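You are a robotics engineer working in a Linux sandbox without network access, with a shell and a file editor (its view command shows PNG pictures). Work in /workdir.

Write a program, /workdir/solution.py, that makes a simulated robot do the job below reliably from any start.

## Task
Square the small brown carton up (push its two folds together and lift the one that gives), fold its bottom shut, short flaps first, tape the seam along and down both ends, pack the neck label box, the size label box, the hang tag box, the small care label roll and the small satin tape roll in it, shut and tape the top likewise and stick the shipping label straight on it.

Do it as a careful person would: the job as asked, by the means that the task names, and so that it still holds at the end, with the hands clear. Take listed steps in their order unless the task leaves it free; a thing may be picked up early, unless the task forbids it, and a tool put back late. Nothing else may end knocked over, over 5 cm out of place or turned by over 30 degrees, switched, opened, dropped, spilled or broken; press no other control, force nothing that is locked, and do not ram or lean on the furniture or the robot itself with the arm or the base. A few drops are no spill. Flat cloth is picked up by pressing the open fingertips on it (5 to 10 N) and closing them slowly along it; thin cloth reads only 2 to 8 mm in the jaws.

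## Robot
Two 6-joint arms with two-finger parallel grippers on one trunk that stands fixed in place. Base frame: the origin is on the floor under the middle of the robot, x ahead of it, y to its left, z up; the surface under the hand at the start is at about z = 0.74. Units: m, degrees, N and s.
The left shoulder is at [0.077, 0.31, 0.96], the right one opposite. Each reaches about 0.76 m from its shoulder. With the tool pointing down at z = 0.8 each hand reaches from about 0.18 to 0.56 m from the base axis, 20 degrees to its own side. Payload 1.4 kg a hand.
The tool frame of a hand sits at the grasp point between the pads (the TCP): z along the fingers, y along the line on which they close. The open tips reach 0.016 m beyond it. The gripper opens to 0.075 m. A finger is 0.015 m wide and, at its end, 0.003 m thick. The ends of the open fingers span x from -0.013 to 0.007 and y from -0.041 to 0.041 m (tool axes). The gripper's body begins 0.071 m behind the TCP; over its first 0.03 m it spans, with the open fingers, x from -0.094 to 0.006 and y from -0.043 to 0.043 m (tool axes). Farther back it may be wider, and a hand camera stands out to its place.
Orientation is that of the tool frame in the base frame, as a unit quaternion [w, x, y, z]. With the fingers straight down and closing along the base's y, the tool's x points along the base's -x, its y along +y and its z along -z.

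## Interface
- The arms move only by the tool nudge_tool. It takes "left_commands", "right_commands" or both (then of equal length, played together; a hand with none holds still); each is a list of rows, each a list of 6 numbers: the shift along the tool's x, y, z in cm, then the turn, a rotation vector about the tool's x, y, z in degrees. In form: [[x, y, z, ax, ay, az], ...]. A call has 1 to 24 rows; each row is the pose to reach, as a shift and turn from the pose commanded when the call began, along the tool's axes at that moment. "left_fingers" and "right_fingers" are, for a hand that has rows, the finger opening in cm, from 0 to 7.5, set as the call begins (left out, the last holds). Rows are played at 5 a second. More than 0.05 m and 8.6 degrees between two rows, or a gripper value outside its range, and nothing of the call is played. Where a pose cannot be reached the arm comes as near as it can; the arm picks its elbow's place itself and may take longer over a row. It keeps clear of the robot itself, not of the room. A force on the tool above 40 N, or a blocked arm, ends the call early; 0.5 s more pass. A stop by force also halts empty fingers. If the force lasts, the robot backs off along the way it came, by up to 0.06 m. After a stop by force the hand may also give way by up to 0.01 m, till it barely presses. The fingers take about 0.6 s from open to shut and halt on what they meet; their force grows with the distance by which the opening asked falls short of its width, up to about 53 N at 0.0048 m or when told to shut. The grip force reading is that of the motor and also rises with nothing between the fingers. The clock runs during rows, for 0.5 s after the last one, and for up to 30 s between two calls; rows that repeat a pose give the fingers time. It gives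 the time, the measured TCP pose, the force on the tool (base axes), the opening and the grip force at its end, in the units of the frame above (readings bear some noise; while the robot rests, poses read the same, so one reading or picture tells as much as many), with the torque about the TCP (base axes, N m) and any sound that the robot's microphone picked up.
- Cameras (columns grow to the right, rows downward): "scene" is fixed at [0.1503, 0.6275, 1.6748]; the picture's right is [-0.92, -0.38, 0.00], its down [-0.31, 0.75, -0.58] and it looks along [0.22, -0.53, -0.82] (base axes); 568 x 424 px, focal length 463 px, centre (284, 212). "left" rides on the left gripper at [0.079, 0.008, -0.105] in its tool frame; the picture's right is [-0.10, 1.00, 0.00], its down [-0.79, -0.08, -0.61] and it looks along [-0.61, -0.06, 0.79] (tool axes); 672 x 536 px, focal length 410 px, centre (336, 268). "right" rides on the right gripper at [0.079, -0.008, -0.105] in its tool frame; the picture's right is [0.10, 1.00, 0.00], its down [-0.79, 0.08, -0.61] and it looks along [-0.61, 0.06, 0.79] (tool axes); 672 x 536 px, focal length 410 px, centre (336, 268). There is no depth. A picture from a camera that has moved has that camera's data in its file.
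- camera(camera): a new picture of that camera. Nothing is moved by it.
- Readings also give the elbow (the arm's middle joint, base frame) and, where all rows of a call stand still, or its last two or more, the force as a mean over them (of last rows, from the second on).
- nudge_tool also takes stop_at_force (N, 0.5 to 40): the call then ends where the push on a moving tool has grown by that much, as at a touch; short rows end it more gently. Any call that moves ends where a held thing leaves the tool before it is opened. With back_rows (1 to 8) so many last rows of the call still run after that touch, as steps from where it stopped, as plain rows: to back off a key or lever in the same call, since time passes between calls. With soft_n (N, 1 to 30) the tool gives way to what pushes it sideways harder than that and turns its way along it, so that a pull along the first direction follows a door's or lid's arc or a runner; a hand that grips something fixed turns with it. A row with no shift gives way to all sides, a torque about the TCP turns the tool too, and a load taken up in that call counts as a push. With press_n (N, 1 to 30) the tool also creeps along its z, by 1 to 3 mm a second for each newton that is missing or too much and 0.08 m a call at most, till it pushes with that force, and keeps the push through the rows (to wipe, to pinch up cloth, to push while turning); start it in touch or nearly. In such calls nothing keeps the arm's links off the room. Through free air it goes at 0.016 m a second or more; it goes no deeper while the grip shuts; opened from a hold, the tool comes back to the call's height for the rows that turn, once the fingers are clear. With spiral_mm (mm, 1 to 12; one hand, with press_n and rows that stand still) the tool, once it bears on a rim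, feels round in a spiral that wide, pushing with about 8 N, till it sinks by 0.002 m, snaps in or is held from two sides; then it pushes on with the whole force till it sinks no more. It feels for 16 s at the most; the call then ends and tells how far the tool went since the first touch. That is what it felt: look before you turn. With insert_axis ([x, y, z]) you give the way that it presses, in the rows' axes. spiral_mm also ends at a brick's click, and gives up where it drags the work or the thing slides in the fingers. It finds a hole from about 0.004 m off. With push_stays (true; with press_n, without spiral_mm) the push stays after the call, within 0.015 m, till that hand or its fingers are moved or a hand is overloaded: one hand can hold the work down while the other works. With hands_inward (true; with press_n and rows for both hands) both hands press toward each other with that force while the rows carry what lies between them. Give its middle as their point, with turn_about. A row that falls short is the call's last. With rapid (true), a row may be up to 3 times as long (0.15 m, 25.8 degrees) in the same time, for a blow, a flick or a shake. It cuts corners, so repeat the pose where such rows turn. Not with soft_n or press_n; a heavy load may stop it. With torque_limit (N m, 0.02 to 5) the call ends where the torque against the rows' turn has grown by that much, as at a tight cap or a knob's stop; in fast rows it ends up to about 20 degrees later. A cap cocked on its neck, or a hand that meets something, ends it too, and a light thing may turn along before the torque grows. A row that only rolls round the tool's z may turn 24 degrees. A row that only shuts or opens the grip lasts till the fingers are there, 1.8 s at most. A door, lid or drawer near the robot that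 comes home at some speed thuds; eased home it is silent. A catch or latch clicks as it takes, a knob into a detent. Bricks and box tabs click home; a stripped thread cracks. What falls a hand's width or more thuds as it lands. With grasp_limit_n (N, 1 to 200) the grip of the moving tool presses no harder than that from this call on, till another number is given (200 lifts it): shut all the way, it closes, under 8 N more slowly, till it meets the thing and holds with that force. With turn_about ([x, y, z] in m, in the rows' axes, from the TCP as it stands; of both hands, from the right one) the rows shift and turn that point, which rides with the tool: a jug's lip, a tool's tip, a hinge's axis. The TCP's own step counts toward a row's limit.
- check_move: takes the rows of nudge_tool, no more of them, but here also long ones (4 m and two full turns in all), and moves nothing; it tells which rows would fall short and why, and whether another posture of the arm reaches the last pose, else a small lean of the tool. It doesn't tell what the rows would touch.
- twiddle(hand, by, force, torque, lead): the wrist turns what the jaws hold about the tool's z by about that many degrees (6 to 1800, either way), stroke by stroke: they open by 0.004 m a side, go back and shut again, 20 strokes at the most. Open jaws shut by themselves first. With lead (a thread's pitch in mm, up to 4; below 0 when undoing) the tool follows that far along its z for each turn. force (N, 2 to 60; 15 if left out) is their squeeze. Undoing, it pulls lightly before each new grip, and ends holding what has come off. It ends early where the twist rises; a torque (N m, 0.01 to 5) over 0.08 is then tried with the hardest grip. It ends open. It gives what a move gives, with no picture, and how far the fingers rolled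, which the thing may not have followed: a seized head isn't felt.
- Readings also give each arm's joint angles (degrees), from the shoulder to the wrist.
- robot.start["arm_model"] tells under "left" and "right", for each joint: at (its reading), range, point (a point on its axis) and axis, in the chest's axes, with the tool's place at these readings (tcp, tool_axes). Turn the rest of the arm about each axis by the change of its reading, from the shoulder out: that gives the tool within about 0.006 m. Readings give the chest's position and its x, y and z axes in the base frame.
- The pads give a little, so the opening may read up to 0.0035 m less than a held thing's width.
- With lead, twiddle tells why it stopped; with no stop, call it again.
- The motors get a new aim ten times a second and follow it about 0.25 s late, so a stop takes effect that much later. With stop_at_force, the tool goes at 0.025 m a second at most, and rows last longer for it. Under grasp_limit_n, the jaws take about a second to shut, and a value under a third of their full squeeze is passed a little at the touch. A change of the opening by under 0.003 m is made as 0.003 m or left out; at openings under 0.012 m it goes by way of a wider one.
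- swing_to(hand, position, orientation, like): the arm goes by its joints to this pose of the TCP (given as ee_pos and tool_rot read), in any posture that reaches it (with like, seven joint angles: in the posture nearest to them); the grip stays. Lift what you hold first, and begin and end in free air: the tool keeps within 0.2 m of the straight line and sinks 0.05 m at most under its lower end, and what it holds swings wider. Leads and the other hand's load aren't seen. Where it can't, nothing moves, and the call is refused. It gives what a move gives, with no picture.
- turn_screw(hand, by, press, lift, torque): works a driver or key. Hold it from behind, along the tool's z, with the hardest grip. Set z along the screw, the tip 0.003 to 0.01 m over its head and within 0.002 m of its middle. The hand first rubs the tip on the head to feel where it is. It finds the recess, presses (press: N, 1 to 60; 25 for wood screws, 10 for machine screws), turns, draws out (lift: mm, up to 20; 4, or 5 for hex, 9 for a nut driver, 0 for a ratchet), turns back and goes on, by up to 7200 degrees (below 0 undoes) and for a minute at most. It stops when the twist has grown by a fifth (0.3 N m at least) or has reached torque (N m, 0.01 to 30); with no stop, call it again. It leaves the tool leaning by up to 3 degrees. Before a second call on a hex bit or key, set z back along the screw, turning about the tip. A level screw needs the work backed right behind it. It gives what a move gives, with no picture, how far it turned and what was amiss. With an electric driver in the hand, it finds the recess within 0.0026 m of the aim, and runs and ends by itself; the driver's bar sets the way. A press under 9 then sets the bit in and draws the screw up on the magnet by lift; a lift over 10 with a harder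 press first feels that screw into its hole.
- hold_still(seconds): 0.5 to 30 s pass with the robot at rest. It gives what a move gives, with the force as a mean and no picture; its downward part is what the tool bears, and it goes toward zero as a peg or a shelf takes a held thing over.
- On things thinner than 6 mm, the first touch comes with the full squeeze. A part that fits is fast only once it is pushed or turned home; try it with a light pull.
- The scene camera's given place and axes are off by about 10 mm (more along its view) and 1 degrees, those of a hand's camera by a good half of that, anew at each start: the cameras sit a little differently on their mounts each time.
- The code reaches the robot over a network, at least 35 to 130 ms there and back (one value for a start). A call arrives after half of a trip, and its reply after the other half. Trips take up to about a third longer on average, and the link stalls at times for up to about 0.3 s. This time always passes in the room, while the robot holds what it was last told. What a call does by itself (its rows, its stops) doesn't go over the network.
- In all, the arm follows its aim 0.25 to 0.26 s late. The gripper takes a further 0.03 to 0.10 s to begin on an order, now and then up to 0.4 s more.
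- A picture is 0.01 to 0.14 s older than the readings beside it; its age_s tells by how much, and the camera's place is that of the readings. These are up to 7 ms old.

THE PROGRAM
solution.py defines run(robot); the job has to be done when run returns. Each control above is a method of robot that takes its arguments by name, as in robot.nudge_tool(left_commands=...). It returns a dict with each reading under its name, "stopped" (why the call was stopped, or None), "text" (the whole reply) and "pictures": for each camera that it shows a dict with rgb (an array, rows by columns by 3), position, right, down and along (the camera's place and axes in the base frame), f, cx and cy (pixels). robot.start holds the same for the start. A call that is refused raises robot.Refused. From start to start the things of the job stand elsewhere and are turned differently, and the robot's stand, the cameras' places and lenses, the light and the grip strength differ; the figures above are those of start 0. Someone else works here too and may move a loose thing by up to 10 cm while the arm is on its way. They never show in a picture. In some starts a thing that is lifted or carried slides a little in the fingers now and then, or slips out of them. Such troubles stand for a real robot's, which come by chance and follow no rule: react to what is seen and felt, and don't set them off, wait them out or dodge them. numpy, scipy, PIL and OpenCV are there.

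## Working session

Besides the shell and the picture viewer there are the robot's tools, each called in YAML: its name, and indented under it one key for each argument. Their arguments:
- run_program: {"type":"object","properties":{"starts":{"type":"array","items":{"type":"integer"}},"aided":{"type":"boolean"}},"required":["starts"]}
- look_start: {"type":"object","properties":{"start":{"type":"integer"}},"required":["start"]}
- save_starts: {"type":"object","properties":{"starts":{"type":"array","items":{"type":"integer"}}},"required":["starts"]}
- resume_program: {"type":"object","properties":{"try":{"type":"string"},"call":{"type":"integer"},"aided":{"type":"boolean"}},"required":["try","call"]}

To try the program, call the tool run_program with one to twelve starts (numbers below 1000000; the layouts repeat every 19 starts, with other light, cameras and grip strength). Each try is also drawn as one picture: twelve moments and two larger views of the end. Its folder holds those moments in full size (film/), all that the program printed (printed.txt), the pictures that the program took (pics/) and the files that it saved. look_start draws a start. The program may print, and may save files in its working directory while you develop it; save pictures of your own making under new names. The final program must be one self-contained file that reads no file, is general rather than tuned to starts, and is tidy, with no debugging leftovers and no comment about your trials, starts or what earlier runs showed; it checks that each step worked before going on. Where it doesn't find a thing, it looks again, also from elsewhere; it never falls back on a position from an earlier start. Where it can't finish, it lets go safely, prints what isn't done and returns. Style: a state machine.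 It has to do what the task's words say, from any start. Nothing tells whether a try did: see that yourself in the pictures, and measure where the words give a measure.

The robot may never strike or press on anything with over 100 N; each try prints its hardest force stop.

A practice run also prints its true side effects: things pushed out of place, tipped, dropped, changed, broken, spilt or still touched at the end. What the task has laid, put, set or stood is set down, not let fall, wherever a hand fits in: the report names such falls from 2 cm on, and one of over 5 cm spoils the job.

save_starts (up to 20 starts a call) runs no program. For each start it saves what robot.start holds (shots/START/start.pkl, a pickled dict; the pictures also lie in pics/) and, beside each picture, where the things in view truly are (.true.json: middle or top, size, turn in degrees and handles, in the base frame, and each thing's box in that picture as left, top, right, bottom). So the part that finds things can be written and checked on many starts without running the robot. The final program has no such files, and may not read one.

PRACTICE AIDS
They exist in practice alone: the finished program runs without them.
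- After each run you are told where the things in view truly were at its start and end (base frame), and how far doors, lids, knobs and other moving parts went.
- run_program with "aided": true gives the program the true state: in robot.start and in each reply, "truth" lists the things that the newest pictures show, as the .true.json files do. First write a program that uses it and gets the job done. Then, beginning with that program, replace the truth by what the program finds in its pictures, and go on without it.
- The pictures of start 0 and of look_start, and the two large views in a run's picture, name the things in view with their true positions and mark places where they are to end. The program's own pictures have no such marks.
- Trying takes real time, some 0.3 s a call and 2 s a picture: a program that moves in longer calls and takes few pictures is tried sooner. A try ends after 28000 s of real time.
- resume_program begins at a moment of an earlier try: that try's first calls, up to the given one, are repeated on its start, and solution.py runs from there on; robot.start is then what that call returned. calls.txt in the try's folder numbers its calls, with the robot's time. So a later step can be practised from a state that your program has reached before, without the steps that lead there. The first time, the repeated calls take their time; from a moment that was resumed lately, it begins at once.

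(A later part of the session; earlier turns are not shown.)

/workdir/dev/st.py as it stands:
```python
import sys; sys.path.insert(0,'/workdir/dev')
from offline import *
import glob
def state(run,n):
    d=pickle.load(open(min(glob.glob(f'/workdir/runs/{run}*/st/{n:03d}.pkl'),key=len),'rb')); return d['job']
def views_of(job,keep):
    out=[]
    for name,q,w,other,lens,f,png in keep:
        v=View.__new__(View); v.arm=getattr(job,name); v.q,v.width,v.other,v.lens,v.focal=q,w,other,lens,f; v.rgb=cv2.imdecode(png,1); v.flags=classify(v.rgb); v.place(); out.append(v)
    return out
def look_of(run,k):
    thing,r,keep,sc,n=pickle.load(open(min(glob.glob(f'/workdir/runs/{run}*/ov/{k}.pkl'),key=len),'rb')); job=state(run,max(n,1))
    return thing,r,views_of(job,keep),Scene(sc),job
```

View /workdir/tmp/m161.png

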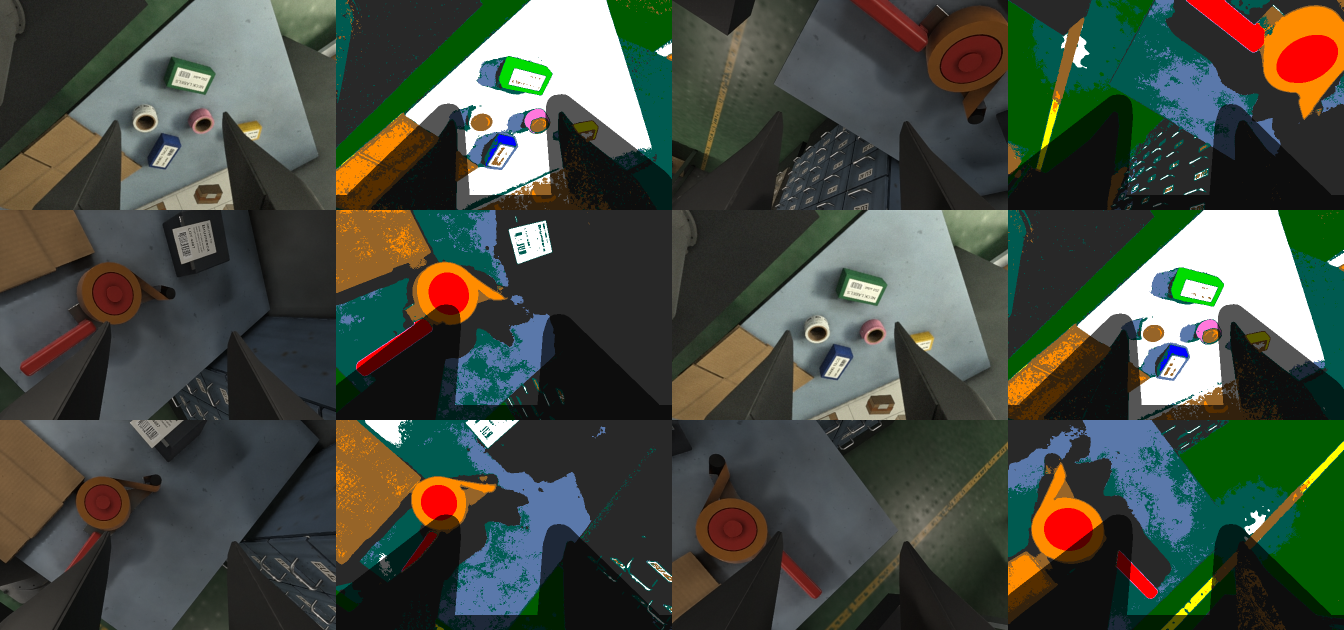

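View /workdir/runs/109_start176/film.png

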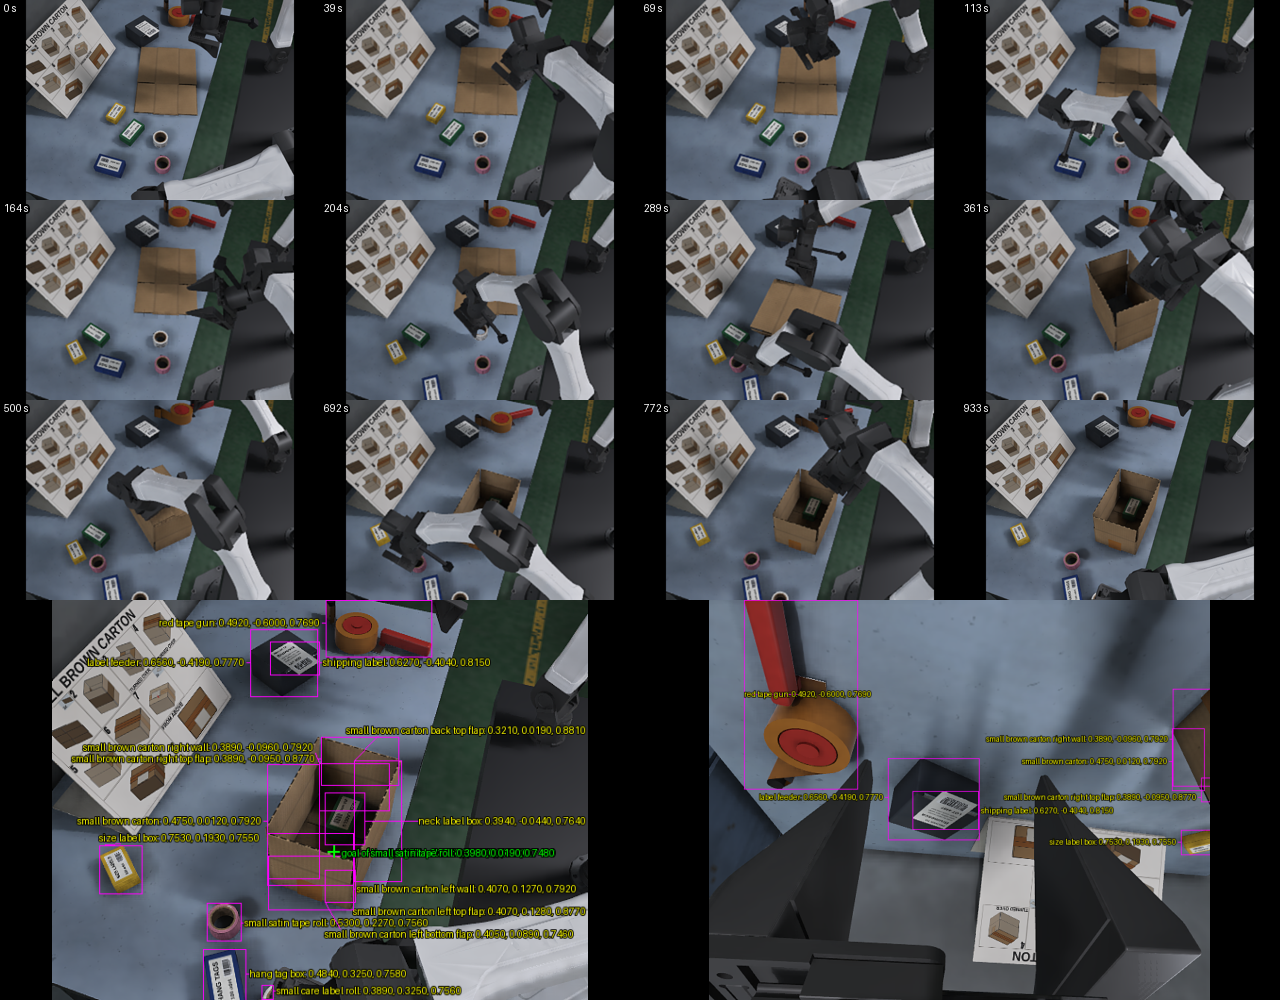

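run_program:
  starts: [168,169]

```text
start 168: the program ran to its end; ended at 1100 s after 565 calls; force stops 0; side effects: none; picture: runs/110_start168/film.png
truly, at the start (base frame, m): small brown carton middle [0.468, -0.025, 0.742], turned -83.0 degrees; neck label box middle [0.498, 0.177, 0.757], turned -170.0 degrees; small brown carton inside top [0.423, -0.03, 0.818], turned -83.0 degrees; size label box middle [0.685, 0.249, 0.755], turned 117.0 degrees; hang tag box middle [0.341, 0.269, 0.758], turned 54.0 degrees; small care label roll middle [0.387, 0.146, 0.756], turned -14.0 degrees; small satin tape roll middle [0.656, 0.108, 0.756], turned 9.0 degrees; shipping label middle [0.652, -0.319, 0.815], turned -63.0 degrees; small brown carton front bottom flap middle [0.38, -0.035, 0.742], turned to 0.0 degrees (shut 90.0, open 0.0); small brown carton back bottom flap middle [0.397, -0.184, 0.751], turned to 0.0 degrees (shut 90.0, open 0.0); small brown carton left bottom flap middle [0.379, 0.0, 0.748], turned to 0.0 degrees (shut 90.0, open 0.0); small brown carton back wall middle [0.485, -0.174, 0.751], turned to 178.0 degrees (shut 90.0, open 0.0); small brown carton left wall middle [0.464, 0.01, 0.748], turned to 2.0 degrees (shut 90.0, open 0.0); small brown carton front top flap middle [0.556, -0.015, 0.742], turned to 0.0 degrees (shut 90.0, open 0.0); small brown carton left top flap middle [0.548, 0.02, 0.748], turned to 0.0 degrees (shut 90.0, open 0.0); small brown carton back top flap middle [0.573, -0.163, 0.751], turned to 0.0 degrees (shut 90.0, open 0.0)
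truly, at the end (base frame, m): small brown carton middle [0.481, 0.04, 0.792], turned -45.0 degrees; shipping label middle [0.451, 0.011, 0.845], turned 46.0 degrees; red tape gun middle [0.543, -0.495, 0.769], turned -7.0 degrees; small brown carton back wall middle [0.378, -0.074, 0.792], turned to 92.5 degrees (shut 90.0, open 0.0); small brown carton left wall middle [0.35, 0.061, 0.792], turned to 87.5 degrees (shut 90.0, open 0.0); small brown carton back top flap middle [0.405, -0.047, 0.843], turned to 90.0 degrees (shut 90.0, open 0.0); small brown carton left top flap middle [0.378, 0.035, 0.839], turned to 90.0 degrees (shut 90.0, open 0.0); small brown carton right top flap middle [0.481, -0.07, 0.839], turned to 90.0 degrees (shut 90.0, open 0.0); small brown carton right wall middle [0.509, -0.096, 0.792], turned to 87.5 degrees (shut 90.0, open 0.0)
truly, parts that move: small brown carton front bottom flap turns from 90 (shut) to 0 (open) degrees: 0 at the start, 0 to 90.3 on the way, 90 at the end; small brown carton back bottom flap turns from 90 (shut) to 0 (open) degrees: 0 at the start, -13.4 to 90.3 on the way, 90 at the end; small brown carton left bottom flap turns from 90 (shut) to 0 (open) degrees: 0 at the start, -0.4 to 106.4 on the way, 89.7 at the end; small brown carton back wall turns from 90 (shut) to 0 (open) degrees: 178 at the start, 45 to 178 on the way, 92.5 at the end; small brown carton left wall turns from 90 (shut) to 0 (open) degrees: 2 at the start, 2 to 135 on the way, 87.5 at the end; small brown carton front top flap turns from 90 (shut) to 0 (open) degrees: 0 at the start, -1 to 90.3 on the way, 90.3 at the end; small brown carton left top flap turns from 90 (shut) to 0 (open) degrees: 0 at the start, -0.7 to 104.2 on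 the way, 90 at the end; small brown carton back top flap turns from 90 (shut) to 0 (open) degrees: 0 at the start, 0 to 90.3 on the way, 90 at the end
The job is done.

start 169: the program ran to its end; ended at 1125 s after 626 calls; force stops 0; side effects: ship label is still touched; picture: runs/110_start169/film.png
truly, at the start (base frame, m): small brown carton middle [0.385, 0.005, 0.742], turned -64.0 degrees; neck label box middle [0.358, 0.337, 0.757], turned -123.0 degrees; small brown carton inside top [0.345, -0.015, 0.818], turned -64.0 degrees; size label box middle [0.223, 0.212, 0.755], turned -110.0 degrees; hang tag box middle [0.329, 0.198, 0.758], turned -53.0 degrees; small care label roll middle [0.574, 0.1, 0.756], turned -126.0 degrees; small satin tape roll middle [0.436, 0.225, 0.756], turned -14.0 degrees; shipping label middle [0.522, -0.364, 0.815], turned -112.0 degrees; small brown carton back bottom flap middle [0.371, -0.169, 0.751], turned to 0.0 degrees (shut 90.0, open 0.0); small brown carton front bottom flap middle [0.305, -0.034, 0.742], turned to 0.0 degrees (shut 90.0, open 0.0); small brown carton left bottom flap middle [0.294, -0.001, 0.748], turned to 0.0 degrees (shut 90.0, open 0.0); small brown carton right bottom flap middle [0.39, -0.199, 0.744], turned to -0.0 degrees (shut 90.0, open 0.0); small brown carton back wall middle [0.451, -0.13, 0.751], turned to 178.0 degrees (shut 90.0, open 0.0); small brown carton left wall middle [0.37, 0.037, 0.748], turned to 2.0 degrees (shut 90.0, open 0.0); small brown carton back top flap middle [0.531, -0.091, 0.751], turned to 0.0 degrees (shut 90.0, open 0.0); small brown carton front top flap middle [0.465, 0.044, 0.742], turned to 0.0 degrees (shut 90.0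, open 0.0)
truly, at the end (base frame, m): small brown carton middle [0.472, 0.005, 0.792], turned -68.0 degrees; shipping label middle [0.301, -0.451, 0.958], turned 151.0 degrees; red tape gun middle [0.401, -0.578, 0.769], turned 16.0 degrees; label feeder middle [0.553, -0.376, 0.777], turned -112.0 degrees; small brown carton right top flap middle [0.429, -0.095, 0.839], turned to 89.9 degrees (shut 90.0, open 0.0); small brown carton right wall middle [0.444, -0.129, 0.792], turned to 88.1 degrees (shut 90.0, open 0.0); small brown carton left wall middle [0.359, 0.077, 0.792], turned to 88.1 degrees (shut 90.0, open 0.0); small brown carton left top flap middle [0.374, 0.043, 0.839], turned to 89.9 degrees (shut 90.0, open 0.0); small brown carton back top flap middle [0.367, -0.043, 0.843], turned to 90.0 degrees (shut 90.0, open 0.0); small brown carton back wall middle [0.331, -0.057, 0.792], turned to 91.9 degrees (shut 90.0, open 0.0)
truly, parts that move: small brown carton back bottom flap turns from 90 (shut) to 0 (open) degrees: 0 at the start, -16.8 to 90.3 on the way, 90 at the end; small brown carton front bottom flap turns from 90 (shut) to 0 (open) degrees: 0 at the start, 0 to 90.3 on the way, 90 at the end; small brown carton left bottom flap turns from 90 (shut) to 0 (open) degrees: 0 at the start, -0.2 to 105.5 on the way, 89.7 at the end; small brown carton right bottom flap turns from 90 (shut) to 0 (open) degrees: -0 at the start, -0.2 to 114.4 on the way, 89.7 at the end; small brown carton back wall turns from 90 (shut) to 0 (open) degrees: 178 at the start, 45 to 178 on the way, 91.9 at the end; small brown carton left wall turns from 90 (shut) to 0 (open) degrees: 2 at the start, 2 to 135 on the way, 88.1 at the end; small brown carton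 back top flap turns from 90 (shut) to 0 (open) degrees: 0 at the start, -0.2 to 90.3 on the way, 90 at the end; small brown carton front top flap turns from 90 (shut) to 0 (open) degrees: 0 at the start, -2.2 to 90.3 on the way, 90.2 at the end
check_label: the label is neither on the carton nor on its feeder
check_label: the label is neither on the carton nor on its feeder
check_label: the label is neither on the carton nor on its feeder
check_label: the label is neither on the carton nor on its feeder
check_label: the label is neither on the carton nor on its feeder
check_label: the label is neither on the carton nor on its feeder
Not done: label stuck on
```

```bash
cd /workdir; rm -f shots/161 shots/176; cmp solution.py tmp/solution_109.py && echo same; python tmp/ends2.py '109_start16[2-7]' '109_start17[24]' '11?_start16[89]'; cp tmp/m.png tmp/ends.png; timeout 30 python tmp/pk2.py $(cd runs; ls -d 109_start16[2-7] 109_start17[24] 11?_start16[89])
```

```text
same
```

View /workdir/tmp/ends.png

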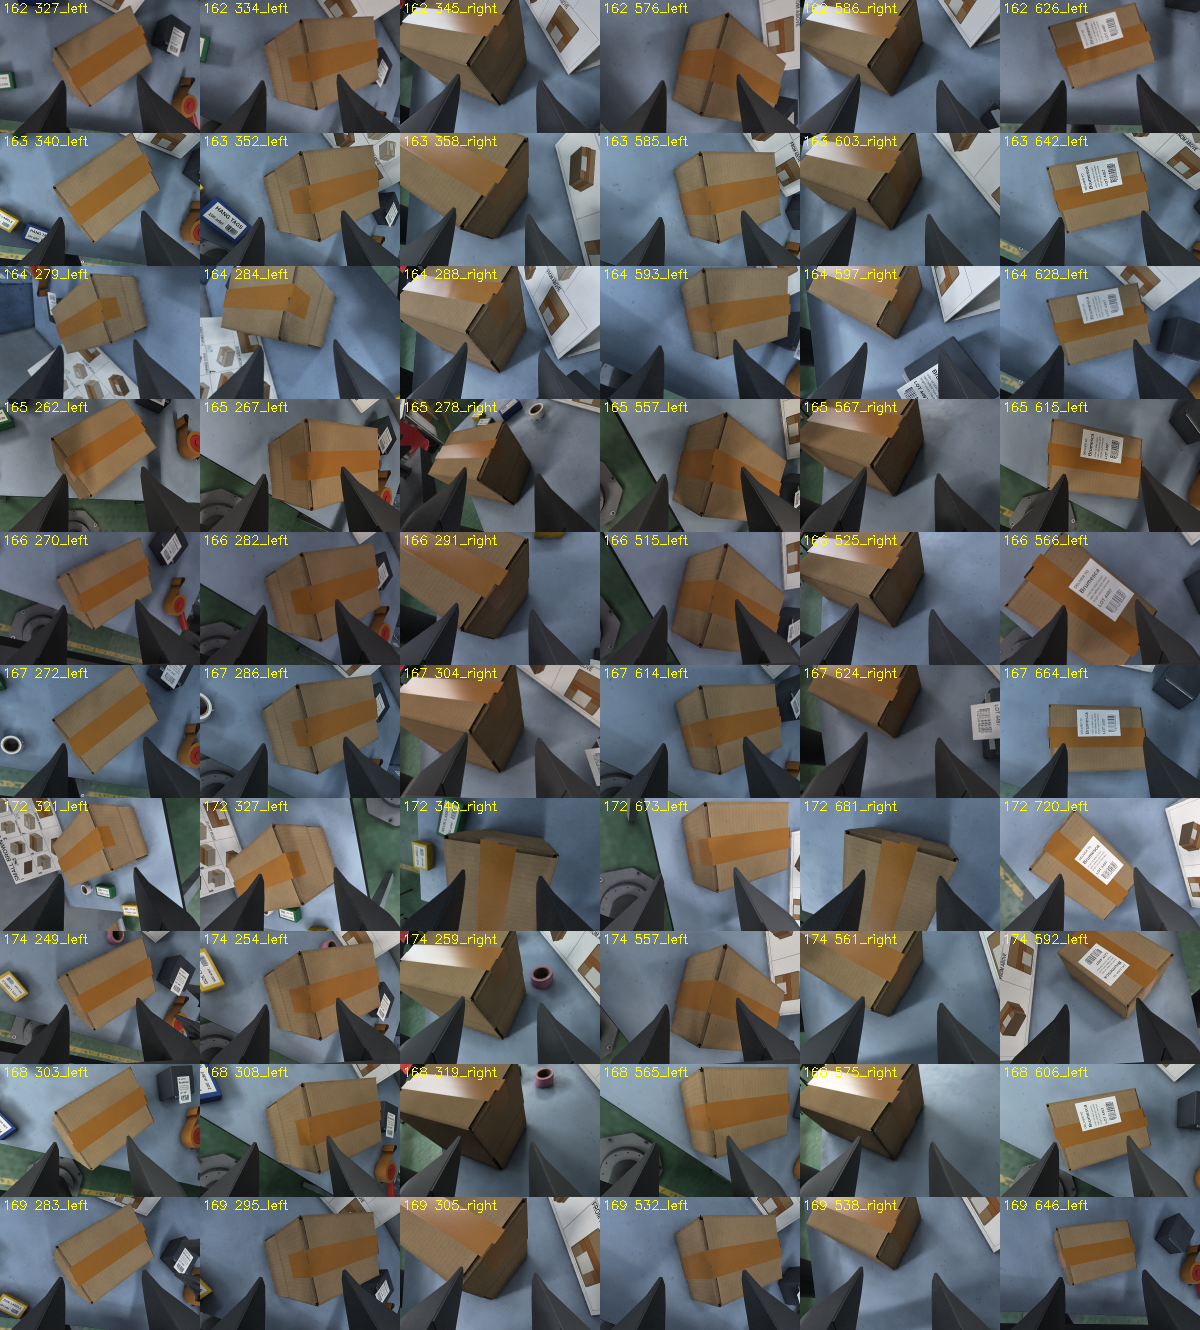

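View /workdir/tmp/m.png

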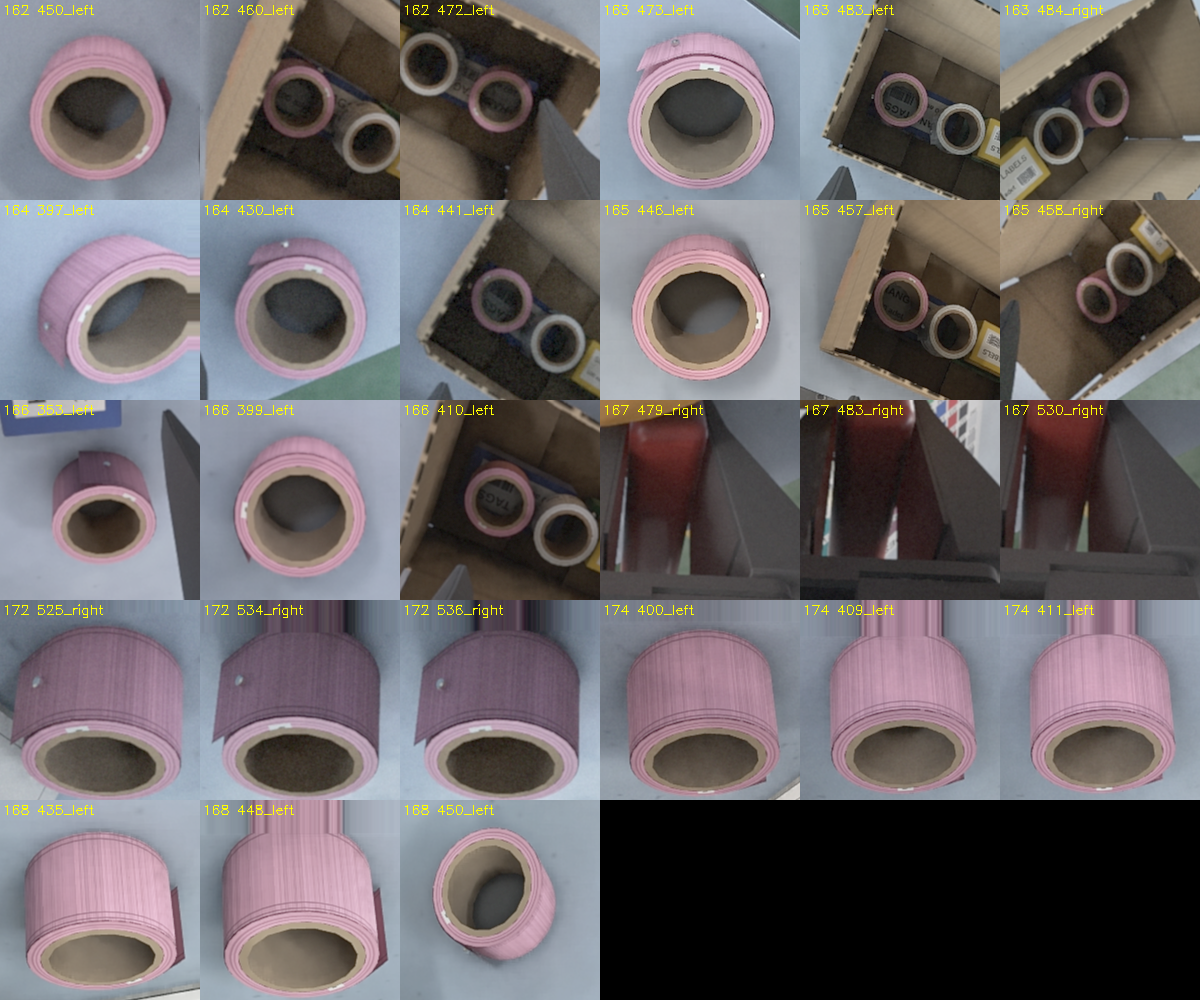

